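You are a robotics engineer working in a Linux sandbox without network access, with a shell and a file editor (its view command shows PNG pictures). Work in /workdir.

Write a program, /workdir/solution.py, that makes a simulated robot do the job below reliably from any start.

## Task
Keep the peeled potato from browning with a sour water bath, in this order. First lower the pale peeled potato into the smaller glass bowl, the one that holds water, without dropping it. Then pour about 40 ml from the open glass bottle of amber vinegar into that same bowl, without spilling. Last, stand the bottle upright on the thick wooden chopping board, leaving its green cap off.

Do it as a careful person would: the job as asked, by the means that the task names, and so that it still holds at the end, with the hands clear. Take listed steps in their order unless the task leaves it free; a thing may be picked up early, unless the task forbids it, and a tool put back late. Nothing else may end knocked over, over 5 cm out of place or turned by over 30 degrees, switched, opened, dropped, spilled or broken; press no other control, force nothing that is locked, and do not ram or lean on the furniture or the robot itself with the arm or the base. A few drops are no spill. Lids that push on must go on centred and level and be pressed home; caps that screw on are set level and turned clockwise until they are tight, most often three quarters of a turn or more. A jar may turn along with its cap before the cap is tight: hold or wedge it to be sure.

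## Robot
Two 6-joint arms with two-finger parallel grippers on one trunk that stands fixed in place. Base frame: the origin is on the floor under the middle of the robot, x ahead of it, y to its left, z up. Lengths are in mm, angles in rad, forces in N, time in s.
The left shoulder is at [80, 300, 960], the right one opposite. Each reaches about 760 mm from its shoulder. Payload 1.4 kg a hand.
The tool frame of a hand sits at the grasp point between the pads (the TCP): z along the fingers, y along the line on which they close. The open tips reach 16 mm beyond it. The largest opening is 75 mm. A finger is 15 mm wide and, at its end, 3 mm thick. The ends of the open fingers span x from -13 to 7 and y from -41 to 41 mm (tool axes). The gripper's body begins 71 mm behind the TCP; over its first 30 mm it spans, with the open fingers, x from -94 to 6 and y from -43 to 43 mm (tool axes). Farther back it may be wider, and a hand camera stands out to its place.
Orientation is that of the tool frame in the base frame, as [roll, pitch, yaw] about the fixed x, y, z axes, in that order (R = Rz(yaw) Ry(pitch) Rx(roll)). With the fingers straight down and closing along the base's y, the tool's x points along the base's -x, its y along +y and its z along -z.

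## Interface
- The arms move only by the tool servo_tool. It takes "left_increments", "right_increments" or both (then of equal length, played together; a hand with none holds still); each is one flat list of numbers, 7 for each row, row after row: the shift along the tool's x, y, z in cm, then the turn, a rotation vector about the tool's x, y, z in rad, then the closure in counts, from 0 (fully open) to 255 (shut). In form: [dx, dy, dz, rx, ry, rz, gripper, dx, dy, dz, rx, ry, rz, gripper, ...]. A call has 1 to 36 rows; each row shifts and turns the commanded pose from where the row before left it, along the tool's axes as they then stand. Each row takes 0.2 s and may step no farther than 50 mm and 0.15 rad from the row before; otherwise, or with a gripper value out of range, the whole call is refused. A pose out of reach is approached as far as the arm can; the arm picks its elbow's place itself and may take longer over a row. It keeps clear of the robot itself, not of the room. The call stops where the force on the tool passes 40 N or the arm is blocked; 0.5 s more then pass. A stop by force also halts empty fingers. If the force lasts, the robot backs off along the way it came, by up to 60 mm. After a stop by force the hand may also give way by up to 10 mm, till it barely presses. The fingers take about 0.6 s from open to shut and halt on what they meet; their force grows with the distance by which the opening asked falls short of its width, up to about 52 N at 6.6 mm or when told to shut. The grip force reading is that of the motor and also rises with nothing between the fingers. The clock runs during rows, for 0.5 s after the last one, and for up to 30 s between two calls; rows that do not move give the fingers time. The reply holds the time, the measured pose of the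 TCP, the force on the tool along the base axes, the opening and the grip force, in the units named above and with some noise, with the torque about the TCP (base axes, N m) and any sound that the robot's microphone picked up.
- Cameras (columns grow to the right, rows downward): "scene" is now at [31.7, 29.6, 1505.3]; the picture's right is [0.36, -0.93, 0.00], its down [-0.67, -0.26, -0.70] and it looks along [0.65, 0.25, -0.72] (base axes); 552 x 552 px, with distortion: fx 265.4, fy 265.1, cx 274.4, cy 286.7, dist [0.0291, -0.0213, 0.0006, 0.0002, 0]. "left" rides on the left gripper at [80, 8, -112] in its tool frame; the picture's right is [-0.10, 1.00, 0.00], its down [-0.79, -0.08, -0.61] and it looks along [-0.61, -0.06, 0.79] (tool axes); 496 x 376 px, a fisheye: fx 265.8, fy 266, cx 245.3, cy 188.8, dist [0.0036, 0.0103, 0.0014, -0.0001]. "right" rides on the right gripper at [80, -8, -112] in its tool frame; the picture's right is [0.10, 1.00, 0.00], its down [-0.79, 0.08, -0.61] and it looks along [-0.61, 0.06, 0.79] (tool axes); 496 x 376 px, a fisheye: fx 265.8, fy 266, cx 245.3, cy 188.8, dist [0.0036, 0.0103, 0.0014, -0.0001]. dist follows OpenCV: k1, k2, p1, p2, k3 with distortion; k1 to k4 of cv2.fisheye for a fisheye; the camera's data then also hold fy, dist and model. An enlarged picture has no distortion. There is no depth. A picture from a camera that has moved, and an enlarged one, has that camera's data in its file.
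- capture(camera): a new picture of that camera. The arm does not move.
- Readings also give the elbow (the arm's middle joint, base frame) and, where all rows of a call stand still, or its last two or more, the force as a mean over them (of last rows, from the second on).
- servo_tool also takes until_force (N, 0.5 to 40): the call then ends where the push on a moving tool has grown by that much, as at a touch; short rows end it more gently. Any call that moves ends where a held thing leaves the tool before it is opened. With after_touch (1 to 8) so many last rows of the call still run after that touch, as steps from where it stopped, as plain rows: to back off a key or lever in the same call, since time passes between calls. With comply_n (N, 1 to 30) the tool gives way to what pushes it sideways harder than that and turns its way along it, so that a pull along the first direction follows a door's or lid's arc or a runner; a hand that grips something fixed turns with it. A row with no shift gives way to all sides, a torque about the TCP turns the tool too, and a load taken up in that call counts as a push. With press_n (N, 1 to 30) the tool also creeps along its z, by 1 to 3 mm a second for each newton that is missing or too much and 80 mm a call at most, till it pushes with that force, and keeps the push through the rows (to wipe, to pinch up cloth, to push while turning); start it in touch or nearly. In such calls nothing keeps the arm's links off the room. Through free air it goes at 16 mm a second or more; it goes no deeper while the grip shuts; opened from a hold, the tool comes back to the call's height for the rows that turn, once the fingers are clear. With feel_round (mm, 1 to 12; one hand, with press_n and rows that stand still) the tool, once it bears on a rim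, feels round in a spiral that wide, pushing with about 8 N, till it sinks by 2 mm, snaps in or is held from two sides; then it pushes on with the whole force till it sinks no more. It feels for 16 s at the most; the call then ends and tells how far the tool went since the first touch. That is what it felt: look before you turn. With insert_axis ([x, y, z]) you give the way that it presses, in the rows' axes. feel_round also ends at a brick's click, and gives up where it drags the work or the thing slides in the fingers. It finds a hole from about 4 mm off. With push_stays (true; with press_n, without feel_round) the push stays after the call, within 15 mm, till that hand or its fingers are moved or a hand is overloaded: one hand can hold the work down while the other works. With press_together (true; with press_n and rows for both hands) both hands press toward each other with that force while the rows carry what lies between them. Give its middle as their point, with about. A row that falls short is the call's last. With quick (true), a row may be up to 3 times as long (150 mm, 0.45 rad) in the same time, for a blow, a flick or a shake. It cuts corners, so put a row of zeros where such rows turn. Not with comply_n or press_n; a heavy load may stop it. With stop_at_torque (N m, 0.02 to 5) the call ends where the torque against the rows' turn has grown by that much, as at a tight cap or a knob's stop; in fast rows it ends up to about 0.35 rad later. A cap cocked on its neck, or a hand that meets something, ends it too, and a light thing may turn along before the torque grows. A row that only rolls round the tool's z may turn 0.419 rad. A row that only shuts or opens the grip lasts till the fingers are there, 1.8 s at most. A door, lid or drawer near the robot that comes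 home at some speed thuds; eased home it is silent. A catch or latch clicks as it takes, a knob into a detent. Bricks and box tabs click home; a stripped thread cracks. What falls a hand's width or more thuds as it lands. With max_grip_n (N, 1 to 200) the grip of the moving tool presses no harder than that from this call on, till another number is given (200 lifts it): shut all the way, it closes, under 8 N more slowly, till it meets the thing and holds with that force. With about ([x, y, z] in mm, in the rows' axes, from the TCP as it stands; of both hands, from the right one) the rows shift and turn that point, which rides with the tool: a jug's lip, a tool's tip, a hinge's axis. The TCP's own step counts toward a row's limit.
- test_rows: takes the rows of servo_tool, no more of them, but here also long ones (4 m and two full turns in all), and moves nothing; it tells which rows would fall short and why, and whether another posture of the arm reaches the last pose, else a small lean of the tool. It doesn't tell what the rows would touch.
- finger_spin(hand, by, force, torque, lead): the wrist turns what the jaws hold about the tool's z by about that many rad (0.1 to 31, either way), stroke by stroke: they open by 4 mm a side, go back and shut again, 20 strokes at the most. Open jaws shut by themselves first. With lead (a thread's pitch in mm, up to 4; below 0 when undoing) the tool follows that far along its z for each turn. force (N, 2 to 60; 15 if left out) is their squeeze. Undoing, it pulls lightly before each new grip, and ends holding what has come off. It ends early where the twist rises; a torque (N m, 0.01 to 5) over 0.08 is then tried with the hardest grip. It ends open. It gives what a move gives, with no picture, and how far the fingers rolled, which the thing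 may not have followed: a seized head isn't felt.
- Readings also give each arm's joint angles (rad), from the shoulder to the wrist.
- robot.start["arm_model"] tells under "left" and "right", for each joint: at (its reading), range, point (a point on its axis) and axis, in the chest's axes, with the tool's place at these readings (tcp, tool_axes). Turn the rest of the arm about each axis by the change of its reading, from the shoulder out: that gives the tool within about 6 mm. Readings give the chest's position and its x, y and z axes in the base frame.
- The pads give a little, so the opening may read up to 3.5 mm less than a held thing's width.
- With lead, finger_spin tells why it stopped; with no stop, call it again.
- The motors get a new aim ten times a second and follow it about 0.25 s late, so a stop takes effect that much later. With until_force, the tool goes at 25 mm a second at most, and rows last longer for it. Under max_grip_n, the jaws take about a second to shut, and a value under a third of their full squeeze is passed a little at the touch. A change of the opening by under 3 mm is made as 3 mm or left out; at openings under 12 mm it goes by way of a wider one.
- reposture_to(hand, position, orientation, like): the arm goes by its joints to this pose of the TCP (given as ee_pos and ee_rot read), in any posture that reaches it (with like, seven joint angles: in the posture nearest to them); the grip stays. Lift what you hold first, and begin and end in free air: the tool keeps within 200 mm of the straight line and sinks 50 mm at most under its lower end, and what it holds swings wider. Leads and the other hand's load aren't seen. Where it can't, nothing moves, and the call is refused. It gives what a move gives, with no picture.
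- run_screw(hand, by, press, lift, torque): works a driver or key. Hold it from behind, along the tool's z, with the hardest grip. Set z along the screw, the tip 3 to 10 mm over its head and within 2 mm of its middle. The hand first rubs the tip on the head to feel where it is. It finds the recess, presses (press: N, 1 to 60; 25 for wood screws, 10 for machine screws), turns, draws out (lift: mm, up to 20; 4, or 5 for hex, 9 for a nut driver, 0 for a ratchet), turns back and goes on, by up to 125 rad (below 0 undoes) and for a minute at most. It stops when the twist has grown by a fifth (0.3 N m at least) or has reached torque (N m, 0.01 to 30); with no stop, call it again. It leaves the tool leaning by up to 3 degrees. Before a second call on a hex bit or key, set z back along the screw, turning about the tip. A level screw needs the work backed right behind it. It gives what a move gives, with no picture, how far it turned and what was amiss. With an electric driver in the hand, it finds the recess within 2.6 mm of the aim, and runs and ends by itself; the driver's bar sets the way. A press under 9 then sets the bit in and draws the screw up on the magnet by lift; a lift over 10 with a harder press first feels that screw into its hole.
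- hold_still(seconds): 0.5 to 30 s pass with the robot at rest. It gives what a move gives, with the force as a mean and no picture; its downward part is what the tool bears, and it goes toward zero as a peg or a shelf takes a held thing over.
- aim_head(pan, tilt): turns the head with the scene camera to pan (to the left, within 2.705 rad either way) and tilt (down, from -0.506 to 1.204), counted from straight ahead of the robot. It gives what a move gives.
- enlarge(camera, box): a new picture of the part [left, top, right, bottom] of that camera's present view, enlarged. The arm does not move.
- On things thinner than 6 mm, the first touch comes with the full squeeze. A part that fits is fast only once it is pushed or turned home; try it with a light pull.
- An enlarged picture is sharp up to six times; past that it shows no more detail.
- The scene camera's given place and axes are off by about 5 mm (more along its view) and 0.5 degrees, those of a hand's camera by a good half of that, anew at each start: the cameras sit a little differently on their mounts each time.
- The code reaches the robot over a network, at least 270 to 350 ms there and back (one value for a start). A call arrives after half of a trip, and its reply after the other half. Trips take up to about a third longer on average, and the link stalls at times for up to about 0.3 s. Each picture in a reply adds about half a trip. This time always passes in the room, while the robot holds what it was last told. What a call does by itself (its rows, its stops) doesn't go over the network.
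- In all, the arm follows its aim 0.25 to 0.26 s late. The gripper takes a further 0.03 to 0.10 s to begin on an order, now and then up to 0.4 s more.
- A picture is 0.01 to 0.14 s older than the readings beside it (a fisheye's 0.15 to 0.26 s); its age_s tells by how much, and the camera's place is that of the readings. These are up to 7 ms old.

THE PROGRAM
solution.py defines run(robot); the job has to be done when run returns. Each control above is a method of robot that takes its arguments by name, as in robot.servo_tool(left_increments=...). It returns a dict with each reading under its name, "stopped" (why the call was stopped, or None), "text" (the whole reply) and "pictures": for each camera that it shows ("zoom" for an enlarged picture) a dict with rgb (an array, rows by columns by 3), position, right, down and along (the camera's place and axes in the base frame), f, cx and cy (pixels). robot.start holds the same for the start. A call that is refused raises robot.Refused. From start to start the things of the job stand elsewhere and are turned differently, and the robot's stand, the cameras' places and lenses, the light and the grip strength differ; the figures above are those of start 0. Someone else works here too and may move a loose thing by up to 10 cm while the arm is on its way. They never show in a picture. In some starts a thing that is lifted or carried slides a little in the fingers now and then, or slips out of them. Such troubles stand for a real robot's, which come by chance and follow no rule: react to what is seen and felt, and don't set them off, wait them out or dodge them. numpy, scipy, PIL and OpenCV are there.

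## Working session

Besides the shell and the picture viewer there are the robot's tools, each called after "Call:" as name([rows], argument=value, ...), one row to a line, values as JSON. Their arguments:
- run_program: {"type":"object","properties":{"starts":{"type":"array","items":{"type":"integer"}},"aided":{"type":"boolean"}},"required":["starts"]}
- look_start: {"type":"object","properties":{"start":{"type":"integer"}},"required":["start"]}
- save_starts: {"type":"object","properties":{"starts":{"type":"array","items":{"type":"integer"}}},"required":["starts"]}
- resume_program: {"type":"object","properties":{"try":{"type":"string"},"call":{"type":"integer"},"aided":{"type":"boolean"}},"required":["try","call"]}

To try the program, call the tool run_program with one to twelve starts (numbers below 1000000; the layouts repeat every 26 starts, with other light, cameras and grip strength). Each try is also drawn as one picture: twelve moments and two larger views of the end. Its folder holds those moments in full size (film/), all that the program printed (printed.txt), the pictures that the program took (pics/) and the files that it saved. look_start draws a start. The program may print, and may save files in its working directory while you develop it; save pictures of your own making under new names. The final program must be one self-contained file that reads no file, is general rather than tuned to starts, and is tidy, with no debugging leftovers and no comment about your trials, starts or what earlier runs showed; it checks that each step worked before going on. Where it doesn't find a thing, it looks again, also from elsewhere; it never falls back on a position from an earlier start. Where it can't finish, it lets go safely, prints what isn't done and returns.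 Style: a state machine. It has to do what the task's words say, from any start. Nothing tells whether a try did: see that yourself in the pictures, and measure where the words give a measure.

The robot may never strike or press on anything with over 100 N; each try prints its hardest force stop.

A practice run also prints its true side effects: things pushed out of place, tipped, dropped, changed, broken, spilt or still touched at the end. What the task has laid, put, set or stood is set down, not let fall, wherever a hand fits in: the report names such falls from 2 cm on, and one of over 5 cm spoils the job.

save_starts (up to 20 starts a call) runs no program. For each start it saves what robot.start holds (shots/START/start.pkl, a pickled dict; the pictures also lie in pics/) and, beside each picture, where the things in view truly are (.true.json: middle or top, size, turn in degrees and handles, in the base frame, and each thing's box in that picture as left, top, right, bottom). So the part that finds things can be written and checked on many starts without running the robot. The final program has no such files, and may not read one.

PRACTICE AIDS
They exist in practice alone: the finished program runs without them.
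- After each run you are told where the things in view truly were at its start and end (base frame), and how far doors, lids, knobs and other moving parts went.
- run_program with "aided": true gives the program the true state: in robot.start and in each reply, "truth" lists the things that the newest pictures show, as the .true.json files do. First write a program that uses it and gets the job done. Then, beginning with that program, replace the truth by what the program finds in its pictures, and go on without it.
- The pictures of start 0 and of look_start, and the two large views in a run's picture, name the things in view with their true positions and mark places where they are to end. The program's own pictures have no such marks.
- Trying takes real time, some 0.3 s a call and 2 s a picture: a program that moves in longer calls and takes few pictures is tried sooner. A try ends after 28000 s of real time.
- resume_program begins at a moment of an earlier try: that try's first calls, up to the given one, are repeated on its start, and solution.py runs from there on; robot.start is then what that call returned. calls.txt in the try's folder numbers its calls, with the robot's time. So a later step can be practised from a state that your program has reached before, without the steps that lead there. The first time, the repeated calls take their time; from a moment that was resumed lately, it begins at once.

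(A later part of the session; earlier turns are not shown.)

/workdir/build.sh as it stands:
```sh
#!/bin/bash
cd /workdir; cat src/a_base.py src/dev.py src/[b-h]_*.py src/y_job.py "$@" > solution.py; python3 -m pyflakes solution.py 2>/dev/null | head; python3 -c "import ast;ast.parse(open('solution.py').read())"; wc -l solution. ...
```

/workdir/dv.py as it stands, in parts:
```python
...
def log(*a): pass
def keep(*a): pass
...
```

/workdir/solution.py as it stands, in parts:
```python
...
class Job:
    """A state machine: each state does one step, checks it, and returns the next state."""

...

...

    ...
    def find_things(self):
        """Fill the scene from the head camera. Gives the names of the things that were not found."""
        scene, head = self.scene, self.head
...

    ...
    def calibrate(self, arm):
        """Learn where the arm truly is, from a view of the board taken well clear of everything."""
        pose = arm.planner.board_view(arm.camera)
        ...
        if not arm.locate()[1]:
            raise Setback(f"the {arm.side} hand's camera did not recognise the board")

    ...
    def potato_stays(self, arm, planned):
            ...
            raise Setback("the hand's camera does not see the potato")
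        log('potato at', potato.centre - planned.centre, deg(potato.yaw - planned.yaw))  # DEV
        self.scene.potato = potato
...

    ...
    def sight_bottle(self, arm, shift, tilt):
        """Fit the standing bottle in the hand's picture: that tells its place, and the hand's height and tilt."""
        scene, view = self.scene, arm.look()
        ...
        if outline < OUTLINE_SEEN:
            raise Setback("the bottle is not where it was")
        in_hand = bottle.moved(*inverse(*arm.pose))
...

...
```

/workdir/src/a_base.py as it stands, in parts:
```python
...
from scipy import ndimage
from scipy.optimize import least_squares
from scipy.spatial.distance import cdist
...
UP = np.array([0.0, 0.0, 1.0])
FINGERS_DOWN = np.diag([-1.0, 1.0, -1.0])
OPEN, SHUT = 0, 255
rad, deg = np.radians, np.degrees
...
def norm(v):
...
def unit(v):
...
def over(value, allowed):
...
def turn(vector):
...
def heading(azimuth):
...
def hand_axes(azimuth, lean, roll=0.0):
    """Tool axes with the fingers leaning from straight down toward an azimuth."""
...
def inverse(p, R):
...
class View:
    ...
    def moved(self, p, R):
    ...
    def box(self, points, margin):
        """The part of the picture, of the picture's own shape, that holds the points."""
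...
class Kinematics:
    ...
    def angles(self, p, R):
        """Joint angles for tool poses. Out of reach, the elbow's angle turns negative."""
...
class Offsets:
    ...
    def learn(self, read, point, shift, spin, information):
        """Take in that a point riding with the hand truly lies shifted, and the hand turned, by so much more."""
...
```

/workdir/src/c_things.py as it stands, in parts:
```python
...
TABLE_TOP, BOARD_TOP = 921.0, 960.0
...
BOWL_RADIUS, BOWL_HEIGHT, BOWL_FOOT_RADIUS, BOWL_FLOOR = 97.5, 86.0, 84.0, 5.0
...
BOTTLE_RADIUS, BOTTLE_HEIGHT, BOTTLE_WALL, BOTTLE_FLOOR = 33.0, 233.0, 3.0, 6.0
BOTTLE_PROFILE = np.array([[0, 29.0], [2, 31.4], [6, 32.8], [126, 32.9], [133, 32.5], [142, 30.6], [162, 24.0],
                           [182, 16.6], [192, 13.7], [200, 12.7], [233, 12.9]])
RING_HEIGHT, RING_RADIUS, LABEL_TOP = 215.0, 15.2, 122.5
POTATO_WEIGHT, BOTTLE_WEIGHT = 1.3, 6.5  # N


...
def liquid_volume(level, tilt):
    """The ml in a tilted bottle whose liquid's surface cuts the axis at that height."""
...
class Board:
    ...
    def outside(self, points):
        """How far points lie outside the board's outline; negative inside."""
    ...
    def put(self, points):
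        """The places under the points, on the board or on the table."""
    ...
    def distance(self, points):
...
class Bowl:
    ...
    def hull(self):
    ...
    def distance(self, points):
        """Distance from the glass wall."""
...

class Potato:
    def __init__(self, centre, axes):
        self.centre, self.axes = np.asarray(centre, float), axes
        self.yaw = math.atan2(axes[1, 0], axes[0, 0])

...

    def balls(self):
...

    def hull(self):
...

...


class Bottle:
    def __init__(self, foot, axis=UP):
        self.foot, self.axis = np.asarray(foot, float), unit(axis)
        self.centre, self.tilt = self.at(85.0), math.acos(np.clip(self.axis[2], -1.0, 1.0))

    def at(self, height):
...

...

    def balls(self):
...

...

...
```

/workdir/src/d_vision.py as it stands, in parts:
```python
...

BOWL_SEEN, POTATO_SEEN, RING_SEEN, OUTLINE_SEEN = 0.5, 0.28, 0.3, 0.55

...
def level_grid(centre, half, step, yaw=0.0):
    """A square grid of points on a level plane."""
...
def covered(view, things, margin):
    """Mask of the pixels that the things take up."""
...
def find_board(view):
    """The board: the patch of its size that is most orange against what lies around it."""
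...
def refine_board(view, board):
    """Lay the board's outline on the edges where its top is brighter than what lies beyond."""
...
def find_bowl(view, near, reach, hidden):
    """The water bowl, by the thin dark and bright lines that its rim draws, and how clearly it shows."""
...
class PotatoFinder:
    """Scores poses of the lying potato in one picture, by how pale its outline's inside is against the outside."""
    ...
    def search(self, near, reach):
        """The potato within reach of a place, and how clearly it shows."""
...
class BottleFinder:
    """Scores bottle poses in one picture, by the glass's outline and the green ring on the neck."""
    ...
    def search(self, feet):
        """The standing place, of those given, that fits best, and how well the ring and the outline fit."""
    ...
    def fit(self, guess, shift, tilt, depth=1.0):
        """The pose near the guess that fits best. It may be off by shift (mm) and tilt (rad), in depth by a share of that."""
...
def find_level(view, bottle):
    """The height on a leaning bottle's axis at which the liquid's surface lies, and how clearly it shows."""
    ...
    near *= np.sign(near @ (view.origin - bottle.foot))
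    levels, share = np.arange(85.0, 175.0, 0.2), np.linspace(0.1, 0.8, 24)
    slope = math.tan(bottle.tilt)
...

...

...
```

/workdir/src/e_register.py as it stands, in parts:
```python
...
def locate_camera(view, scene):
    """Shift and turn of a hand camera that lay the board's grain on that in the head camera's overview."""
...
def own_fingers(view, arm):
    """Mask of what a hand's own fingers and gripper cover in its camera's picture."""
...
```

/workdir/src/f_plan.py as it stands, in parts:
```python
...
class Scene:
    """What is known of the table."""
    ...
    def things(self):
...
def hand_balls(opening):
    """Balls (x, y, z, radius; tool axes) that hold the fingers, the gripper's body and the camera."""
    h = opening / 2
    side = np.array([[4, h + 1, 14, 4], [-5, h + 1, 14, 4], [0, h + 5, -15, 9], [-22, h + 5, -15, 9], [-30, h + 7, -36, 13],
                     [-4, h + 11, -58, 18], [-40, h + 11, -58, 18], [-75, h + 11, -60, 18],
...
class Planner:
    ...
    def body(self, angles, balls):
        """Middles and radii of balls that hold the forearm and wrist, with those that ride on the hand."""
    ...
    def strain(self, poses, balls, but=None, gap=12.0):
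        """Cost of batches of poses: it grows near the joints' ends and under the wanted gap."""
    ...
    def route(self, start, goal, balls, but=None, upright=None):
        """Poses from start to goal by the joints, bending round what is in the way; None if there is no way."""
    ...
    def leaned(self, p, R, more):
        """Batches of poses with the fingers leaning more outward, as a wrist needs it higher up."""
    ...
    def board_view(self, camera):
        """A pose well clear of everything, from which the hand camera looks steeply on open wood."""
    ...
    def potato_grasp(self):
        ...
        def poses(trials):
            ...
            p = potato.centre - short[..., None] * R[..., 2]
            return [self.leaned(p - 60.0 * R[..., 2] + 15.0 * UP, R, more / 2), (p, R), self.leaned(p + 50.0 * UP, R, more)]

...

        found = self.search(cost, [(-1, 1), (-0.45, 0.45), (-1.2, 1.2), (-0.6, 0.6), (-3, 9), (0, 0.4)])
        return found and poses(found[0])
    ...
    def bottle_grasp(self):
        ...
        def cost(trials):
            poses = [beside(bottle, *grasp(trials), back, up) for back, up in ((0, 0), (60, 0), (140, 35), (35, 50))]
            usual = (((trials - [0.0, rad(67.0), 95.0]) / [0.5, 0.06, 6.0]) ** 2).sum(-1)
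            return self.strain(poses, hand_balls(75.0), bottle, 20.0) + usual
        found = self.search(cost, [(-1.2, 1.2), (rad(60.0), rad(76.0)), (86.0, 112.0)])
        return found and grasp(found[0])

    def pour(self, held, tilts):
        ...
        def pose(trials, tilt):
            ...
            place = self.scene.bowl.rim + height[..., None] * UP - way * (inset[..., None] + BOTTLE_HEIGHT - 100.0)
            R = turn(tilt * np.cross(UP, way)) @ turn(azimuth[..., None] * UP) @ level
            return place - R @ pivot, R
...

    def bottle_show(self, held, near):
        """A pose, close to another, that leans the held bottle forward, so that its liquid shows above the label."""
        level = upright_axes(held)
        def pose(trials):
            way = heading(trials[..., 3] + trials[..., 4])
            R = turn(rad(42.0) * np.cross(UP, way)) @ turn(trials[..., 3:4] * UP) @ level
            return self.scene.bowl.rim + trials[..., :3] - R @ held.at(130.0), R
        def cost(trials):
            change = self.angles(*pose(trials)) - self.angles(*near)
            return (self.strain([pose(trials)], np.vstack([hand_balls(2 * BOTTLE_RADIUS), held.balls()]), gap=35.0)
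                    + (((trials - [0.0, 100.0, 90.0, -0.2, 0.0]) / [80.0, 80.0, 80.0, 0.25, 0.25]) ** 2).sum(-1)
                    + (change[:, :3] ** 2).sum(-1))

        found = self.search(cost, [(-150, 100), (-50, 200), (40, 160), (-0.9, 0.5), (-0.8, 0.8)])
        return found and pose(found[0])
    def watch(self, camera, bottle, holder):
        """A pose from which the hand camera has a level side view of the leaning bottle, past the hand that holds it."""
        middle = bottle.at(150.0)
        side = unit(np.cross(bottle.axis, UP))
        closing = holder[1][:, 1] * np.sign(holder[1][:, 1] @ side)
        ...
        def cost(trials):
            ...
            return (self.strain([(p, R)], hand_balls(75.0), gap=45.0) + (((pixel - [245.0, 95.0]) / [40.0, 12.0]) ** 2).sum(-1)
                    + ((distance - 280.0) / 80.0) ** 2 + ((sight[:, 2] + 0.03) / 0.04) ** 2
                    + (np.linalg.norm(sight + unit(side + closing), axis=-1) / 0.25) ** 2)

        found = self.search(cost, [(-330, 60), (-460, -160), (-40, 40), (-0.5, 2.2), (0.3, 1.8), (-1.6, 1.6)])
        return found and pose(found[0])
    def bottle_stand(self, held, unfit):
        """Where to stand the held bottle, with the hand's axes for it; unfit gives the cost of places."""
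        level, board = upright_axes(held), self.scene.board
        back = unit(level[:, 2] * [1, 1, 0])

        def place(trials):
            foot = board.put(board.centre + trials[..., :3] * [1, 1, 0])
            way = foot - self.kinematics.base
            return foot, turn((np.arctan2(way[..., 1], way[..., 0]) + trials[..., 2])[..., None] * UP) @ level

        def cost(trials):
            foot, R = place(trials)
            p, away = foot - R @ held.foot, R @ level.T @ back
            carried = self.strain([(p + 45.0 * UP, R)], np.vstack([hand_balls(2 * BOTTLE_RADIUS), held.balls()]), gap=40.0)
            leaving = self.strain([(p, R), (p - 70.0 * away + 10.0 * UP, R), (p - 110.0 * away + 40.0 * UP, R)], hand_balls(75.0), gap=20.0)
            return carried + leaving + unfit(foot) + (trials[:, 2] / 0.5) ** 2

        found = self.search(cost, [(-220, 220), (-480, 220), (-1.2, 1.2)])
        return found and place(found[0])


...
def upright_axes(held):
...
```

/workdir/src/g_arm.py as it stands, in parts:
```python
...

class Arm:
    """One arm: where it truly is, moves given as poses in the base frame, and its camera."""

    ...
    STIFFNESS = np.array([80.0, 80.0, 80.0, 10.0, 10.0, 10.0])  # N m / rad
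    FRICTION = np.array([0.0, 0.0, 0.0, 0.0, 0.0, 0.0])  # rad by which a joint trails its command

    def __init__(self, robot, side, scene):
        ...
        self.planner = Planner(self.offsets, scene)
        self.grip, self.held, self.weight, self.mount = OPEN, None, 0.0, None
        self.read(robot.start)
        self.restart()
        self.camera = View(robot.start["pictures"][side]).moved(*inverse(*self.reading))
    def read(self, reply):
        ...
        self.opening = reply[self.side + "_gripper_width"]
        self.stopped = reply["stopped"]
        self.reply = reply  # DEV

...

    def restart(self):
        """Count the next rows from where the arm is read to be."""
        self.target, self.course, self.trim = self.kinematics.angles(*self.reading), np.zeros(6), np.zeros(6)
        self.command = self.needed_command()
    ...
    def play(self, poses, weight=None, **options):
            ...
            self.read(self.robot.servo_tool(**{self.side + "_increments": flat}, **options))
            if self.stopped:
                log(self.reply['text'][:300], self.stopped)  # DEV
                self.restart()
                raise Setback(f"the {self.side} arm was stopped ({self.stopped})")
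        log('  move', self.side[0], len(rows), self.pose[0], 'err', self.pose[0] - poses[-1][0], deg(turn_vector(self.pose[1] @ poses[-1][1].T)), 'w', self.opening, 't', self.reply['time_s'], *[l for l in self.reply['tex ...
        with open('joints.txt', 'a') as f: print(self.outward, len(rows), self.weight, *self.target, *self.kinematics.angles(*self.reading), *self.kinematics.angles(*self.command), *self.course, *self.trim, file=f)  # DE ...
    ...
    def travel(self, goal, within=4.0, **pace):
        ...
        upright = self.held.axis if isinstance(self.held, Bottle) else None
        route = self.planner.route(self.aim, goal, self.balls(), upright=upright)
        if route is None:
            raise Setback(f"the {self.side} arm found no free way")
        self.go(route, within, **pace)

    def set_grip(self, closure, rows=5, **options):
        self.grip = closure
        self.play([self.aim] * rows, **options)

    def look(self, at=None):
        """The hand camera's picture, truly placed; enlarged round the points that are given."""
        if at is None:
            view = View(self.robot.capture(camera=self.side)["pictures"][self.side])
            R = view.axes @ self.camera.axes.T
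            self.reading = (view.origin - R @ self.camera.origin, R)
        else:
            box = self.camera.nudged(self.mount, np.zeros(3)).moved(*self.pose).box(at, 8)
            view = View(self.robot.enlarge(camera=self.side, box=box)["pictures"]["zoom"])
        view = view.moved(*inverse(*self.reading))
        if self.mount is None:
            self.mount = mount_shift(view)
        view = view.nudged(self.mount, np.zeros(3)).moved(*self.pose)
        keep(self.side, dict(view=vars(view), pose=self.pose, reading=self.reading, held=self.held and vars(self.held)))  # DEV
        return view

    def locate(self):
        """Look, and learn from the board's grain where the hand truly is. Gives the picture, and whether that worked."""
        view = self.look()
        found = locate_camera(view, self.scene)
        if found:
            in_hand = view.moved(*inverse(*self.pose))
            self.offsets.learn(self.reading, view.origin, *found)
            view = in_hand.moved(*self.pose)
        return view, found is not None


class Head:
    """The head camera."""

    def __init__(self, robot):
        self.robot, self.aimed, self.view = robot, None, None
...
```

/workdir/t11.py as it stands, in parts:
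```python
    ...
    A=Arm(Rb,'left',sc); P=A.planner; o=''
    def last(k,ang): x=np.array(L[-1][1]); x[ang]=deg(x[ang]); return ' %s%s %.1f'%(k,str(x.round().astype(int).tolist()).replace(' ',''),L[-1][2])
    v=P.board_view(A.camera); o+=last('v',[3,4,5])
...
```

```bash
cd /workdir; python3 - <<'E'
s=open('/workdir/src/f_plan.py').read()
s=s.replace("[-22, h + 5, -15, 9], [-30, h + 7, -36, 13],","[-26, h + 5, -15, 10], [-42, h + 7, -36, 15],")
s=s.replace("self.leaned(p + 50.0 * UP, R, more)]","self.leaned(p + (BOWL_HEIGHT + 20.0) * UP, R, more)]")
s=s.replace("(-0.6, 0.6), (-3, 9), (0, 0.4)])","(-0.6, 0.6), (-3, 9), (0, 0.6)])")
s=s.replace("for back, up in ((0, 0), (60, 0), (140, 35), (35, 50))]","for back, up in ((0, 0), (60, 0), (140, 35), (35, 60), (110, 150))]")
s=s.replace("rad(67.0), 95.0]) / [0.5, 0.06, 6.0])","rad(67.0), 90.0]) / [0.5, 0.06, 6.0])")
s=s.replace('''        return found and grasp(found[0])
''','''        return grasp(found[0]) if found and found[1] < 6.0 else None
''')
s=s.replace("def bottle_show(self, held, near):","def bottle_show(self, held, tilt, azimuth):")
s=s.replace('"""A pose, close to another, that leans the held bottle forward, so that its liquid shows above the label."""','"""A pose beside the bowl that leans the held bottle forward, so that its liquid shows above the label."""')
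s=s.replace("R = turn(rad(42.0) * np.cross(UP, way))","R = turn(tilt * np.cross(UP, way))")
s=s.replace('''            change = self.angles(*pose(trials)) - self.angles(*near)
''','')
s=s.replace('''                    + (((trials - [0.0, 100.0, 90.0, -0.2, 0.0]) / [80.0, 80.0, 80.0, 0.25, 0.25]) ** 2).sum(-1)
                    + (change[:, :3] ** 2).sum(-1))

        found = self.search(cost, [(-150, 100), (-50, 200), (40, 160), (-0.9, 0.5), (-0.8, 0.8)])''','''                    + (((trials - [-30.0, 130.0, 90.0, azimuth, 0.0]) / [100.0, 60.0, 50.0, 0.12, 0.15]) ** 2).sum(-1))

        found = self.search(cost, [(-170, 100), (0, 200), (50, 160), (-0.9, 0.5), (-0.8, 0.8)])''')
s=s.replace("        middle = bottle.at(150.0)\n","        middle = bottle.at(120.0)\n")
s=s.replace("((distance - 280.0) / 80.0) ** 2 + ((sight[:, 2] + 0.03) / 0.04) ** 2","((distance - 350.0) / 50.0) ** 2 + ((sight[:, 2] - 0.04) / 0.02) ** 2")
s=s.replace("/ 0.25) ** 2)\n\n        found = self.search(cost, [(-330, 60), (-460, -160), (-40, 40), (-0.5, 2.2), (0.3, 1.8), (-1.6, 1.6)])","/ 0.15) ** 2)\n\n        found = self.search(cost, [(-200, 100), (-460, -250), (-40, 10), (0.3, 2.0), (0.7, 1.8), (-1.2, 1.2)])")
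s=s.replace('''        """Where to stand the held bottle, with the hand's axes for it; unfit gives the cost of places."""
        level, board = upright_axes(held), self.scene.board
        back = unit(level[:, 2] * [1, 1, 0])

        def place(trials):
            foot = board.put(board.centre + trials[..., :3] * [1, 1, 0])
            way = foot - self.kinematics.base
            return foot, turn((np.arctan2(way[..., 1], way[..., 0]) + trials[..., 2])[..., None] * UP) @ level

        def cost(trials):
            foot, R = place(trials)
            p, away = foot - R @ held.foot, R @ level.T @ back
            carried = self.strain([(p + 45.0 * UP, R)], np.vstack([hand_balls(2 * BOTTLE_RADIUS), held.balls()]), gap=40.0)
            leaving = self.strain([(p, R), (p - 70.0 * away + 10.0 * UP, R), (p - 110.0 * away + 40.0 * UP, R)], hand_balls(75.0), gap=20.0)
            return carried + leaving + unfit(foot) + (trials[:, 2] / 0.5) ** 2

        found = self.search(cost, [(-220, 220), (-480, 220), (-1.2, 1.2)])
        return found and place(found[0])
''','''        """Poses that stand the held bottle and draw back from it; unfit gives the cost of places for its foot."""
        level, board = upright_axes(held), self.scene.board

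        def poses(trials):
            foot = board.put(board.centre + trials * [1, 1, 0])
            way = foot - self.kinematics.base
            azimuth = np.arctan2(way[..., 1], way[..., 0]) + trials[..., 2]
            R = turn(azimuth[..., None] * UP) @ level
            return [(foot - R @ held.foot - back * heading(azimuth) + up * UP, R) for back, up in ((0, 0), (65, 12), (105, 45))]

        def cost(trials):
            p, R = poses(trials)[0]
            carried = self.strain([(p + 50.0 * UP, R)], np.vstack([hand_balls(2 * BOTTLE_RADIUS), held.balls()]), gap=40.0)
            return (carried + self.strain(poses(trials), hand_balls(75.0), gap=20.0) + unfit(p + R @ held.foot)
                    + (trials[:, 2] / 0.5) ** 2)

        found = self.search(cost, [(-170, 220), (-480, 220), (-1.2, 1.2)])
        return found and poses(found[0])
''')
open('/workdir/src/f_plan.py','w').write(s)

s=open('/workdir/src/d_vision.py').read()
s=s.replace("BOWL_SEEN, POTATO_SEEN, RING_SEEN, OUTLINE_SEEN = 0.5, 0.28, 0.3, 0.55","BOWL_SEEN, POTATO_SEEN, RING_SEEN, OUTLINE_SEEN, LEVEL_SEEN = 0.5, 0.25, 0.2, 0.5, 0.15")
s=s.replace("np.linspace(0.1, 0.8, 24)","np.linspace(0.2, 0.8, 24)")
open('/workdir/src/d_vision.py','w').write(s)

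s=open('/workdir/src/a_base.py').read()
s=s.replace("from scipy.optimize import least_squares","from scipy.optimize import brentq, least_squares")
open('/workdir/src/a_base.py','w').write(s)

s=open('/workdir/src/g_arm.py').read()
s=s.replace("np.array([0.0, 0.0, 0.0, 0.0, 0.0, 0.0])  # rad","np.array([0.003, 0.010, 0.004, 0.004, 0.003, 0.006])  # rad")
s=s.replace('''        self.grip, self.held, self.weight, self.mount = OPEN, None, 0.0, None
''','''        self.grip, self.held, self.weight, self.mount = OPEN, None, 0.0, None
        self.way_out, self.taken_at = [], None
''')
s=s.replace('''            if self.stopped:
                log(self.reply['text'][:300], self.stopped)  # DEV
                self.restart()
                raise Setback(f"the {self.side} arm was stopped ({self.stopped})")
''','''            if self.stopped or self.lost_hold():
                log(self.reply['text'][:700], self.stopped)  # DEV
                raise Setback(f"the {self.side} arm {'lost its hold' if self.lost_hold() else 'was stopped'}")
''')
s=s.replace('''    def restart(self):
        """Count the next rows from where the arm is read to be."""
''','''    def lost_hold(self):
        return self.held is not None and self.opening < 20.0

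    def restart(self):
        """Count the next rows from where the arm is read to be."""
        if self.lost_hold():
            self.held, self.weight = None, 0.0
''')
s=s.replace('''        self.play([self.aim] * rows, **options)
''','''        self.play([self.aim] * rows, **options)

    def take(self, thing, force):
        """Close on a thing that lies between the fingers, check its width, and take up its weight."""
        self.set_grip(SHUT, 7, max_grip_n=force)
        log('grip', self.opening, self.reply[self.side + '_finger_force'])  # DEV
        if not thing.WIDTHS[0] < self.opening < thing.WIDTHS[1]:
            raise Setback(f"the {self.side} hand missed its grasp")
        self.held, self.taken_at, self.way_out = thing.moved(*inverse(*self.pose)), self.pose, []
        self.play([self.aim] * 8, thing.WEIGHT)

    def set_down(self, pose, way_out, closure=OPEN):
        """Lower what is held from just above a pose till it is borne, and let go. Gives it as it then stands."""
        p, R = pose
        self.way_out = way_out
        self.glide([(p - 3.0 * UP, R)], speed=25.0)
        self.play([self.aim] * 12, -2.0)
        rise = self.pose[0][2] - p[2]
        log('borne at', rise)  # DEV
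        if not -22.0 < rise < 45.0:
            raise Setback(f"the {self.side} hand found no footing for its load")
        self.play([(p + rise * UP, R)] * 4, 0.0)
        thing, self.held = self.held.moved(*self.pose), None
        self.set_grip(closure)
        return thing

    def withdraw(self):
        """Leave a tight place the way that was noted for it, and go to rest beside the table."""
        if self.way_out:
            self.glide(self.way_out, speed=70.0)
        self.way_out, self.grip = [], OPEN
        self.travel((np.array([265.0, 480.0 * self.outward, 1060.0]), hand_axes(0.6 * self.outward, 0.3)), 20.0)
''')
open('/workdir/src/g_arm.py','w').write(s)

s=open('/workdir/src/c_things.py').read()
s=s.replace("POTATO_WEIGHT, BOTTLE_WEIGHT = 1.3, 6.5  # N\n","")
s=s.replace("class Potato:\n","class Potato:\n    WEIGHT, WIDTHS = 1.4, (40.0, 68.0)  # N, and the openings that a good grasp can read\n\n")
s=s.replace("class Bottle:\n","class Bottle:\n    WEIGHT, WIDTHS = 6.7, (57.0, 68.0)\n\n")
s+='''

class Dose:
    """The account of the vinegar, with a model of its flow: what a tilted bottle cannot keep drains as over a weir."""

    WANTED, ENOUGH = 40.0, 37.0  # ml
    RATE, USUAL_TIME, LEAST_TIME = 0.0137, 4.0, 1.5

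    def __init__(self):
        self.poured, self.volume, self.last_sip = 0.0, None, None
        self.tilt_error, self.flowed = 0.0, False

    def done(self):
        return self.poured >= self.ENOUGH

    @classmethod
    def drained(cls, volume, tilt, seconds):
        mouth = BOTTLE_PROFILE[-1, 1] - BOTTLE_WALL
        excess = max(volume - liquid_volume(BOTTLE_HEIGHT - mouth * math.tan(tilt), tilt), 0.0)
        return excess * (1.0 - (1.0 + cls.RATE * math.sqrt(excess) * seconds) ** -2)

    def ideal_tilt(self, amount, seconds):
        """The tilt at which that amount runs out in that time."""
        steepest = rad(89.9)
        amount = min(amount, 0.99 * self.drained(self.volume, steepest, seconds))
        return brentq(lambda tilt: self.drained(self.volume, tilt, seconds) - amount, rad(20.0), steepest)

    def next_amount(self):
        """A small sip till the flow has been seen; then most of what is missing, and at last all of it."""
        missing = self.WANTED - self.poured
        return min(missing, max(0.7 * missing, 14.0) if self.flowed else 9.0)

    def next_tilt(self):
        return self.ideal_tilt(self.next_amount(), self.USUAL_TIME) - self.tilt_error

    def time_for(self, tilt):
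        """How long the next sip has to last at the tilt that the bottle has come to."""
        times = np.arange(self.LEAST_TIME, 8.0, 0.1)
        tilt = min(tilt + self.tilt_error, rad(89.9))
        return times[np.argmin([abs(self.drained(self.volume, tilt, t) - self.next_amount()) - 0.01 * t for t in times])]

    def plausible(self, volume):
        return self.last_sip is None or -6.0 < self.volume - volume < 80.0

    def note(self, volume):
        """Take in a measured volume, and learn from the sip before it."""
        if self.last_sip is not None:
            (tilt, seconds), amount = self.last_sip, self.volume - volume
            self.poured += amount
            if amount > 2.5:
                self.tilt_error, self.flowed = self.ideal_tilt(amount, seconds) - tilt, True
            else:
                self.tilt_error -= rad(0.4 if self.flowed else 1.2)
        self.volume, self.last_sip = volume, None
'''
open('/workdir/src/c_things.py','w').write(s)
E
cat > src/y_job.py <<'E'


# ---------------------------------------------------------------- the job

class Job:
    """A state machine: each state does one step, checks it, and returns the next state."""

    HEAD_AIMS = ((0.1, 0.75), (0.3, 0.8), (-0.15, 0.75), (0.1, 0.55), (0.1, 0.95))
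    SHOWINGS = ((rad(38.0), -0.05), (rad(50.0), -0.25), (rad(30.0), 0.1))  # the bottle's tilt and azimuth
    MOST_SETBACKS, MOST_SIPS = 10, 14

    def __init__(self, robot):
        self.robot, self.scene, self.head, self.dose = robot, Scene(), Head(robot), Dose()
        self.left, self.right = Arm(robot, "left", self.scene), Arm(robot, "right", self.scene)
        self.soaking = self.standing = False
        self.setbacks = self.sips = self.showing = 0
        self.tipped = self.shown = self.sighted = None

    def run(self):
        state = self.clear_view
        while state:
            log('STATE', state.__name__)  # DEV
            try:
                state = state()
            except (Setback, self.robot.Refused) as trouble:
                print("Setback:", trouble)
                log('SETBACK', trouble)  # DEV
                self.setbacks += 1
                state = self.recover if self.setbacks < self.MOST_SETBACKS else self.give_up

    # -- looking

    def find_things(self):
        """Fill the scene from the head camera. Gives the names of the things that were not found."""
        scene, head = self.scene, self.head
        board = find_board(head.view)
        overview = board and head.zoom(level_grid(board.centre, 235.0, 470.0))
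        board = board and refine_board(overview, board)
        if not board:
            return ["board"]
        beside_board = board.centre - [0.0, 340.0, 0.0]
        bowl, seen = find_bowl(overview, board.centre, 170.0, np.zeros(overview.rgb.shape[:2], bool))
        if seen < BOWL_SEEN:
            return ["bowl"]
        potato, seen = PotatoFinder(overview, board).search(board.centre, 300.0)
        if seen < POTATO_SEEN and not self.soaking:
            potato, seen = PotatoFinder(self.zoom_round(beside_board), board).search(beside_board, 250.0)
            if seen < POTATO_SEEN:
                return ["potato"]
        places = ([scene.bottle.foot] if scene.bottle else []) + [beside_board, board.centre]
        bottle = next(filter(None, (self.find_bottle(board, place) for place in places)), None)
        if not bottle:
            return ["bottle"]
        scene.board, scene.bowl, scene.bottle, scene.potato = board, bowl, bottle, None if self.soaking else potato
        scene.overview, scene.open_wood = overview, (~covered(overview, scene.things(), 4)).astype(np.float32)
        return []

    def zoom_round(self, place):
        return self.head.zoom([level_grid(place * [1, 1, 0] + z * UP, 190.0, 380.0) for z in (TABLE_TOP, 1170.0)])

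    def find_bottle(self, board, near):
        feet = board.put(level_grid(near, 260.0, 2.0).reshape(-1, 3))
        bottle = BottleFinder(self.zoom_round(near)).search(feet)[0]
        bottle, ring, outline = BottleFinder(self.head.zoom(bottle.hull())).fit(bottle, 2.0, 0.01)
        log('bottle', bottle.foot, deg(bottle.tilt), ring, outline)  # DEV
        return Bottle(board.put(bottle.at(120.0))) if ring > RING_SEEN and outline > OUTLINE_SEEN else None

    def bowl_stays(self):
        """Look past the arms at the bowl, and note where it is. Is that where it was?"""
        scene = self.scene
        view = self.head.zoom(level_grid(scene.bowl.rim, 190.0, 380.0))
        bowl, seen = find_bowl(view, scene.bowl.foot, 115.0, self.left.hides(view) | self.right.hides(view))
        if seen < BOWL_SEEN:
            raise Setback("the bowl is not to be seen")
        stays = norm(bowl.foot - scene.bowl.foot) < 8.0
        if not stays:
            log('BOWL MOVED', bowl.foot - scene.bowl.foot)  # DEV
            scene.bowl = bowl
        return stays

    def calibrate(self, arm):
        """Learn where the arm truly is, from a view of the board taken well clear of everything."""
        arm.travel(found(arm.planner.board_view(arm.camera), "view of the board"), 10.0)
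        if not arm.locate()[1]:
            raise Setback(f"the {arm.side} hand's camera did not recognise the board")

    def sight_potato(self, arm):
        """Check from the hand that the potato still lies there. Gives how far it lies off along the closing line."""
        view, expected = arm.locate()[0], self.scene.potato
        potato, seen = PotatoFinder(view, self.scene.board, own_fingers(view, arm)).search(expected.centre, 60.0)
        shift, closing = potato.centre - expected.centre, unit(arm.pose[1][:, 1] * [1, 1, 0])
        log('potato at', shift, shift @ closing, deg(potato.yaw - expected.yaw) % 180)  # DEV
        if seen < 0.8 * POTATO_SEEN or norm(shift) > 20.0 or abs(math.sin(potato.yaw - expected.yaw)) > 0.35:
            raise Setback("the potato is not where it was")
        return closing * (shift @ closing)

    def sight_bottle(self, arm, near):
        """Fit the standing bottle in the hand's picture: that tells its place, and the hand's height and tilt."""
        scene, view = self.scene, arm.look()
        leeway = (2.0, 0.008, 0.3) if near else (8.0, 0.025, 0.7)
        bottle, ring, outline = BottleFinder(view, own_fingers(view, arm)).fit(scene.bottle, *leeway)
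        log('sight', bottle.at(100) - scene.bottle.at(100), deg(bottle.axis[:2]), ring, outline)  # DEV
        if outline < OUTLINE_SEEN or not near and ring < 0.7 * RING_SEEN:
            raise Setback("the bottle is not where it was")
        in_hand = bottle.moved(*inverse(*arm.pose))
        if not near:
            arm.offsets.learn(arm.reading, bottle.at(100.0), (scene.bottle.foot - bottle.foot) * UP,
                              np.cross(bottle.axis, UP), np.diag([0.0, 0.0, 1 / 3.0, 1 / 0.015, 1 / 0.015, 0.0]) ** 2)
        scene.bottle = Bottle(scene.board.put(in_hand.moved(*arm.pose).at(100.0)))

    # -- handling the bottle

    def lift_bottle(self, arm, grasp):
        scene = self.scene
        self.calibrate(arm)
        standoff = beside(scene.bottle, *grasp, 140.0, 35.0)
        arm.travel(standoff, 6.0)
        self.sight_bottle(arm, near=False)
        arm.way_out = [standoff]
        arm.go([beside(scene.bottle, *grasp, 60.0)], speed=80.0)
        self.sight_bottle(arm, near=True)
        arm.way_out = [beside(scene.bottle, *grasp, 60.0), standoff]
        arm.go([beside(scene.bottle, *grasp)], speed=50.0)
        arm.look()  # DEV
        arm.take(scene.bottle, 200.0)
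        bottle, scene.bottle = scene.bottle, None
        arm.go([beside(bottle, *grasp, 0.0, 25.0), beside(bottle, *grasp, 35.0, 60.0)], 12.0, speed=50.0)
        arm.look()  # DEV
        if arm is self.left:
            arm.glide([beside(bottle, *grasp, 110.0, 150.0)], speed=100.0)

    def stand_bottle(self, arm, on_board):
        """Stand the held bottle on the board, or else beside it within the left arm's easy reach."""
        board, bowl = self.scene.board, self.scene.bowl

        def unfit(foot):
            if on_board:
                return (over(board.outside(foot), -75.0) / 10.0) ** 2 + (over(100.0, bowl.distance(foot + BOWL_HEIGHT * UP)) / 15.0) ** 2
            reach = np.linalg.norm((foot - self.left.kinematics.base)[..., :2], axis=-1)
            return (over(110.0, board.outside(foot)) / 15.0) ** 2 + (over(reach, 560.0) / 25.0) ** 2

        (p, R), *way_out = found(arm.planner.bottle_stand(arm.held, unfit), "place for the bottle")
        arm.travel((p + 50.0 * UP, R), 6.0, speed=110.0)
        arm.go([(p + 25.0 * UP, R)], speed=40.0)
        self.scene.bottle = Bottle(board.put(arm.set_down((p, R), way_out).foot))
        arm.look()  # DEV
        arm.withdraw()

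    # -- states

    def clear_view(self):
        for arm in (self.left, self.right):
            p = arm.pose[0]
            raised = [(p + [-10.0, 0.0, 140.0], FINGERS_DOWN)] if p[2] < 1000.0 else []
            bend = (np.array([290.0, 400.0 * arm.outward, 1045.0]), hand_axes(0.3 * arm.outward, 0.2))
            arm.glide(raised + ([bend] if abs(p[1]) < 400.0 else []) + [arm.rest])
        return self.survey

    def survey(self):
        """Find everything, and go on with the first step that is not done."""
        for aim in np.roll(self.HEAD_AIMS, -(self.setbacks // 3), axis=0).tolist():
            self.head.aim(*aim)
            missing = self.find_things()
            if not missing:
                break
        else:
            raise Setback(f"the {missing[0]} was not found")
        scene = self.scene
        self.soaking = self.soaking or norm((scene.potato.centre - scene.bowl.foot)[:2]) < BOWL_FOOT_RADIUS - 15.0
        self.standing = scene.board.outside(scene.bottle.foot) < -BOTTLE_RADIUS
        if not self.soaking:
            return self.pick_potato
        return self.report if self.dose.done() and self.standing else self.pick_bottle

    def pick_potato(self):
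        arm, scene = self.left, self.scene
        self.calibrate(arm)
        before, (p, R), lifted = found(arm.planner.potato_grasp(), "grasp of the potato")
        arm.travel(before)
        shift = self.sight_potato(arm)
        arm.way_out = [before]
        arm.go([(p + shift - 38.0 * R[:, 2], R)], speed=80.0)
        shift = self.sight_potato(arm)
        arm.go([(p + shift, R)], speed=60.0)
        arm.take(scene.potato.moved(shift, np.eye(3)), 30.0)
        scene.potato = None
        arm.go([lifted], 15.0, speed=80.0)
        return self.lower_potato

    def lower_potato(self):
        arm = self.left
        self.bowl_stays()
        above, (p, R) = found(arm.planner.potato_release(arm.held, 72.0), "way into the bowl")
        arm.travel(above, speed=120.0)
        arm.locate()
        if not self.bowl_stays():
            return self.lower_potato
        arm.way_out = [above]
        arm.go([(p + 20.0 * UP, R)], 4.0, speed=60.0)
        arm.look()  # DEV
        arm.set_down((p, R), [above], closure=12)
        arm.look()  # DEV
        arm.withdraw()
        return self.survey

    def pick_bottle(self):
        grasp = self.left.planner.bottle_grasp()
        if grasp is None:
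            return self.relay_bottle
        if self.right.mount is None:
            self.calibrate(self.right)
            self.right.withdraw()
        self.lift_bottle(self.left, grasp)
        return self.put_bottle_down if self.dose.done() else self.approach_bowl

    def relay_bottle(self):
        """Only the left arm reaches the bowl: the right one brings the bottle within its reach."""
        self.lift_bottle(self.right, found(self.right.planner.bottle_grasp(), "grasp of the bottle"))
        self.stand_bottle(self.right, on_board=False)
        return self.survey

    def approach_bowl(self):
        """Carry the bottle beside the bowl, and set the right hand's camera to watch its liquid."""
        arm, eye = self.left, self.right
        eye.withdraw()
        self.tipped = found(arm.planner.pour(arm.held, rad([30.0, 55.0, 75.0, 92.0])), "way to pour")
        p, R = self.tipped(0.0)
        arm.travel((p + 45.0 * UP, R), 15.0, speed=120.0)
        if not self.bowl_stays():
            return self.approach_bowl
        self.shown = found(arm.planner.bottle_show(arm.held, *self.SHOWINGS[self.showing % 3]), "way to show the bottle")
        arm.travel(self.shown, 6.0, speed=110.0)
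        eye.planner.reserved = [arm.planner.body(arm.planner.angles(*pose), arm.balls())
                                for pose in (self.shown, self.tipped(rad(45.0)), self.tipped(rad(85.0)))]
        eye.travel(found(eye.planner.watch(eye.camera, arm.held.moved(*self.shown), self.shown), "view of the bottle"), 6.0)
        self.sighted = None
        return self.measure

    def measure(self):
        """Read the volume in the bottle off the liquid's line."""
        arm = self.left
        view = self.right.look(arm.held.moved(*arm.pose).hull())
        keep('holder', dict(pose=arm.pose, held=vars(arm.held), opening=arm.opening))  # DEV
        finder = BottleFinder(view)
        if self.sighted is None:
            self.sighted = finder.fit(arm.held.moved(*arm.pose), 12.0, 0.035, 0.5)[0].moved(*inverse(*arm.pose))
            log('first sighting', self.sighted.at(90) - arm.held.at(90), deg(np.cross(arm.held.axis, self.sighted.axis)))  # DEV
        bottle, ring, outline = finder.fit(self.sighted.moved(*arm.pose), 6.0, 0.03, 0.03)
        level, seen = find_level(view, bottle)
        volume = liquid_volume(level, bottle.tilt)
        now = bottle.moved(*inverse(*arm.pose))
        log('MEASURE', 'slid', now.at(90) - self.sighted.at(90), deg(np.cross(self.sighted.axis, now.axis)), ring, outline, 'tilt', deg(bottle.tilt), 'level', level, seen, 'V', volume)  # DEV
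        if ring < RING_SEEN or seen < LEVEL_SEEN or not self.dose.plausible(volume):
            self.showing += 1
            if self.showing % 3 == 0:
                raise Setback("the vinegar's level is not to be seen")
            return self.approach_bowl
        arm.held = Bottle(arm.held.foot + now.foot - self.sighted.foot, arm.held.axis + now.axis - self.sighted.axis)
        self.sighted = now
        self.dose.note(volume)
        log('POURED', self.dose.poured, 'tilt error', deg(self.dose.tilt_error))  # DEV
        if self.dose.done():
            return self.put_bottle_down
        return self.sip if self.sips < self.MOST_SIPS else self.give_up

    def sip(self):
        """Tip the bottle over the bowl for a few seconds, and show it again."""
        arm, dose = self.left, self.dose
        if not self.bowl_stays():
            return self.approach_bowl
        tilt = dose.next_tilt()
        ready = tilt - rad(7.0)

        def tipping(first, last):
            return [self.tipped(t) for t in np.linspace(first, last, 5)[1:]]

        arm.travel(self.tipped(rad(55.0)), 15.0, speed=110.0)
        arm.go(tipping(rad(55.0), ready), 4.0, spin=0.25)
        lag = ready - arm.held.moved(*arm.pose).tilt
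        self.sips += 1
        dose.last_sip = (tilt, dose.USUAL_TIME)
        arm.glide(tipping(ready, tilt + lag), spin=0.12)
        reached, began = arm.held.moved(*arm.pose).tilt, arm.clock
        rows = round((dose.time_for(reached) - dose.LEAST_TIME - 0.9) / arm.ROW_TIME)
        if rows > 0:
            arm.play([arm.aim] * rows)
        dose.last_sip = ((reached + arm.held.moved(*arm.pose).tilt) / 2, dose.LEAST_TIME + arm.clock - began)
        log('SIP want', dose.next_amount(), 'tilt', deg(tilt), 'reached', deg(reached), deg(dose.last_sip[0]), 'for', dose.last_sip[1], 'lip', arm.held.moved(*arm.pose).at(233) - self.scene.bowl.rim)  # DEV
        arm.glide(tipping(tilt, rad(55.0)), spin=0.5)
        arm.travel(self.shown, 6.0, speed=110.0)
        return self.measure

    def put_bottle_down(self):
        self.right.withdraw()
        self.right.planner.reserved = []
        self.bowl_stays()
        self.stand_bottle(self.left, on_board=True)
        return self.survey

    def recover(self):
        """Set down what the hands still hold, and draw them back."""
        self.robot.hold_still(seconds=1.0)
        reply = self.robot.hold_still(seconds=0.5)
        for arm in (self.right, self.left):
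            arm.read(reply)
            if arm.lost_hold() or arm.miss() > 25.0:
                arm.restart()
        if self.left.held and isinstance(self.left.held, Bottle) and self.left.held.moved(*self.left.pose).tilt > rad(60.0):
            self.left.glide([self.tipped(rad(55.0))])
        for arm in (self.right, self.left):
            if isinstance(arm.held, Bottle):
                self.stand_bottle(arm, on_board=self.dose.done())
            elif arm.held:
                p, R = arm.taken_at
                arm.glide(arm.way_out or [arm.aim], speed=70.0)
                arm.travel((p + 25.0 * UP, R))
                arm.set_down((p, R), [(p - 60.0 * R[:, 2] + 15.0 * UP, R)])
            elif arm.grip != OPEN:
                arm.set_grip(OPEN)
            if self.scene.board:
                arm.withdraw()
            arm.planner.reserved = []
        return self.survey

    def give_up(self):
        try:
            self.recover()
        except (Setback, self.robot.Refused) as trouble:
            print("The hands could not be cleared:", trouble)
        return self.report

    def report(self):
        steps = (("lowering the potato into the water", self.soaking), ("pouring the vinegar", self.dose.done()),
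                 ("standing the bottle on the board", self.standing))
        undone = [name for name, done in steps if not done]
        print("Not done: " + "; ".join(undone) if undone else "Done", f"({self.dose.poured:.0f} ml poured).")


def run(robot):
    Job(robot).run()
E
python3 - <<'E'
s=open('/workdir/src/g_arm.py').read()
s=s.replace('''        self.travel((np.array([265.0, 480.0 * self.outward, 1060.0]), hand_axes(0.6 * self.outward, 0.3)), 20.0)
''','''        if norm(self.aim[0] - self.rest[0]) > 50.0:
            self.travel(self.rest, 20.0)
''')
s=s.replace('''        self.way_out, self.taken_at = [], None
''','''        self.rest = (np.array([265.0, 480.0 * self.outward, 1060.0]), hand_axes(0.6 * self.outward, 0.3))
        self.way_out, self.taken_at = [], None
''')
s=s.replace('''        self.stopped = reply["stopped"]
''','''        self.stopped, self.clock = reply["stopped"], reply["time_s"]
''')
s=s.replace('''class Arm:
''','''def found(plan, what):
    if plan is None:
        raise Setback(f"no {what} was found")
    return plan


class Arm:
''')
s=s.replace('''        route = self.planner.route(self.aim, goal, self.balls(), upright=upright)
        if route is None:
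            raise Setback(f"the {self.side} arm found no free way")
        self.go(route, within, **pace)
''','''        route = self.planner.route(self.aim, goal, self.balls(), upright=upright)
        self.go(found(route, f"free way for the {self.side} arm"), within, **pace)
''')
s=s.replace("        found = locate_camera(view, self.scene)\n        if found:","        error = locate_camera(view, self.scene)\n        if error:").replace("view.origin, *found)","view.origin, *error)").replace("return view, found is not None","return view, error is not None")
s=s.replace(".box(at, 8)",".box(at, 16)")
open('/workdir/src/g_arm.py','w').write(s)
import re
for f in ('g_arm','y_job'):
    s=open(f'/workdir/src/{f}.py').read(); s=re.sub(r'\bfound\(','required(',s); open(f'/workdir/src/{f}.py','w').write(s)
E
./build.sh
cat > t15.py <<'E'
from t11 import *
for s in range(26):
    sc=scene(s); L=[]; dv.log=lambda *a:L.append(a); bt=sc.bottle; t0=time.time(); o='%2d'%s
    def last(k,ang): x=np.array(L[-1][1]); x[ang]=deg(x[ang]); return ' %s%s %.1f'%(k,str(x.round().astype(int).tolist()).replace(' ',''),L[-1][2])
    A=Arm(Rb,'left',sc); P=A.planner; B=Arm(Rb,'right',sc)
    g=P.potato_grasp(); o+=last('g',[1,2,3,5])
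    if g: held=sc.potato.moved(*inverse(*g[1])); r=P.potato_release(held,72.); o+=' r%.1f'%L[-1][2]
    sc.potato=None; b=P.bottle_grasp(); o+=last('b',[0,1])
    if not b:
        b=B.planner.bottle_grasp(); o+=last('RB',[0,1]); held=bt.moved(*inverse(*beside(bt,*b))); sc.bottle=None
        st=B.planner.bottle_stand(held,lambda foot:(over(110.0, sc.board.outside(foot)) / 15.0) ** 2 + (over(np.linalg.norm((foot - A.kinematics.base)[..., :2], axis=-1), 560.0) / 25.0) ** 2); o+=last('rel',[2])
        bt=sc.bottle=held.moved(*st[0]); b=P.bottle_grasp(); o+=last('b',[0,1])
    if s in (0,1,2,8,16,22):
      held=bt.moved(*inverse(*beside(bt,*b))); A.held=held; A.opening=62; sc.bottle=None; f=P.pour(held,rad([30,55,75,92])); o+='\n    '+last('p',[0,1])
      for sh in ((38,-.05),(50,-.25),(30,.1)):
        q=P.bottle_show(held,rad(sh[0]),sh[1]); o+=last('s',[3,4])
        B.planner.reserved=[P.body(P.angles(*x),A.balls()) for x in (q,f(rad(45)),f(rad(85)))]
        w=B.planner.watch(B.camera,held.moved(*q),q); o+=last('w',[3,4,5])
    print(o)
E
python3 t15.py
```

```text
1656 solution.py
 0 g[0,0,-33,3,2,6] 0.9 r0.3 b[15,67,90] 0.3
     p[0,4,16,73] 1.3 s[-54,127,82,-3,-1] 0.1 w[-24,-346,-14,72,82,-49] 0.1 s[-113,116,50,-14,-6] 2.5 w[-104,-332,-14,75,75,13] 0.0 s[-44,141,91,6,-1] 0.1 w[31,-346,-13,78,87,-65] 0.1
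 1 g[0,-1,-42,-3,1,9] 1.4 r1.0 b[16,76,86] 13.1 RB[0,67,90] 0.0 rel[-170,-326,-1] 0.4 b[1,67,90] 0.0
     p[1,4,16,73] 1.3 s[-65,129,76,-2,0] 0.2 w[-14,-345,-14,73,83,-52] 0.1 s[-155,126,50,-14,-3] 2.9 w[-98,-338,-14,64,78,-29] 0.0 s[-44,141,91,6,-1] 0.1 w[31,-346,-13,78,87,-65] 0.1
 2 g[0,0,-47,5,1,8] 1.7 r1.0 b[11,67,90] 0.1
     p[0,4,16,73] 1.3 s[-70,128,75,-3,0] 0.3 w[-17,-345,-14,73,82,-49] 0.1 s[-155,120,50,-14,-5] 3.1 w[-104,-332,-14,75,75,13] 0.0 s[-44,141,91,6,-1] 0.1 w[31,-346,-13,78,87,-65] 0.1
 3 g[-1,1,-34,6,4,13] 1.7 r0.2 b[3,75,89] 7.4 RB[0,67,90] 0.0 rel[-170,-351,0] 0.0 b[0,67,90] 0.0
 4 g[-1,-1,-36,-3,2,13] 1.5 r0.9 b[7,76,86] 194.7 RB[0,71,89] 1.7 rel[-170,-345,0] 0.0 b[0,67,90] 0.0
 5 g[-1,-1,-48,-4,0,10] 1.8 r1.1 b[15,67,90] 0.3
 6 g[0,1,-48,6,1,8] 1.8 r1.2 b[17,67,90] 0.4
 7 g[0,1,24,-1,2,8] 0.6 r8.7 b[17,74,88] 5.8
 8 g[0,1,-45,9,3,9] 1.9 r1.0 b[4,67,90] 0.0
     p[0,4,16,73] 1.3 s[-76,124,72,-2,-1] 0.4 w[-14,-345,-14,73,83,-52] 0.1 s[-156,115,50,-13,-6] 3.5 w[-108,-333,-14,74,75,14] 0.0 s[-49,140,92,6,0] 0.1 w[33,-352,-14,80,84,-56] 0.1
 9 g[0,-1,-41,-2,1,7] 1.3 r0.9 b[13,76,86] 170.5 RB[0,72,88] 3.1 rel[-170,-345,0] 0.0 b[0,67,90] 0.0
10 g[0,7,-21,17,9,23] 5.9 r1.1 b[6,76,86] 169.6 RB[0,67,90] 0.0 rel[-170,-345,0] 0.0 b[0,67,90] 0.0
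11 g[-1,3,-52,5,3,13] 2.6 r1.1 b[0,76,95] 121.8 RB[0,67,90] 0.0 rel[-170,-326,-1] 0.4 b[1,67,90] 0.0
12 g[0,-3,-33,13,9,17] 3.8 r0.4 b[0,69,89] 0.3
13 g[0,1,-26,1,1,6] 0.6 r1.1 b[13,67,90] 0.2
14 g[-1,-1,-38,-5,3,10] 1.4 r0.8 b[14,67,90] 0.2
15 g[0,-1,-41,-4,1,10] 1.5 r0.9 b[18,76,86] 153.8 RB[0,70,89] 1.1 rel[-170,-345,0] 0.0 b[0,67,90] 0.0
16 g[0,0,-44,-2,1,6] 1.4 r2.2 b[11,67,90] 0.1
     p[0,4,16,73] 1.4 s[-115,116,69,-2,-1] 1.0 w[-17,-345,-14,73,82,-49] 0.1 s[-170,111,50,-14,-10] 4.9 w[-126,-327,-14,66,75,-2] 0.0 s[-78,126,80,5,0] 0.3 w[31,-353,-14,79,85,-62] 0.1
17 g[0,0,-41,-5,1,7] 1.3 r0.6 b[11,76,88] 9.6 RB[0,67,90] 0.0 rel[-170,-351,0] 0.0 b[0,67,90] 0.0
18 g[-1,2,-42,9,4,0] 1.7 r0.4 b[28,67,90] 1.0
19 g[0,-2,-56,14,6,14] 6.6 r1.5 b[15,68,90] 0.4
20 g[0,-1,-1,9,5,15] 1.7 r3.8 b[11,67,90] 0.1
21 g[-1,0,-23,5,0,7] 0.6 r1.3 b[23,67,90] 0.7
22 g[1,-1,-33,2,1,7] 0.9 r0.5 b[18,67,90] 0.4
     p[0,4,16,73] 1.3 s[-45,132,84,-3,0] 0.0 w[-17,-345,-14,73,82,-49] 0.1 s[-109,120,50,-14,-5] 2.2 w[-104,-332,-14,75,75,13] 0.0 s[-44,141,91,6,-1] 0.1 w[30,-346,-13,85,78,-30] 0.1
23 g[0,-1,-26,0,0,5] 0.5 r0.4 b[24,67,90] 0.7
24 g[1,0,-25,-1,1,7] 0.6 r1.0 b[6,67,90] 0.0
25 g[-1,-1,-37,-3,2,8] 1.2 r0.4 b[14,67,90] 0.3
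```

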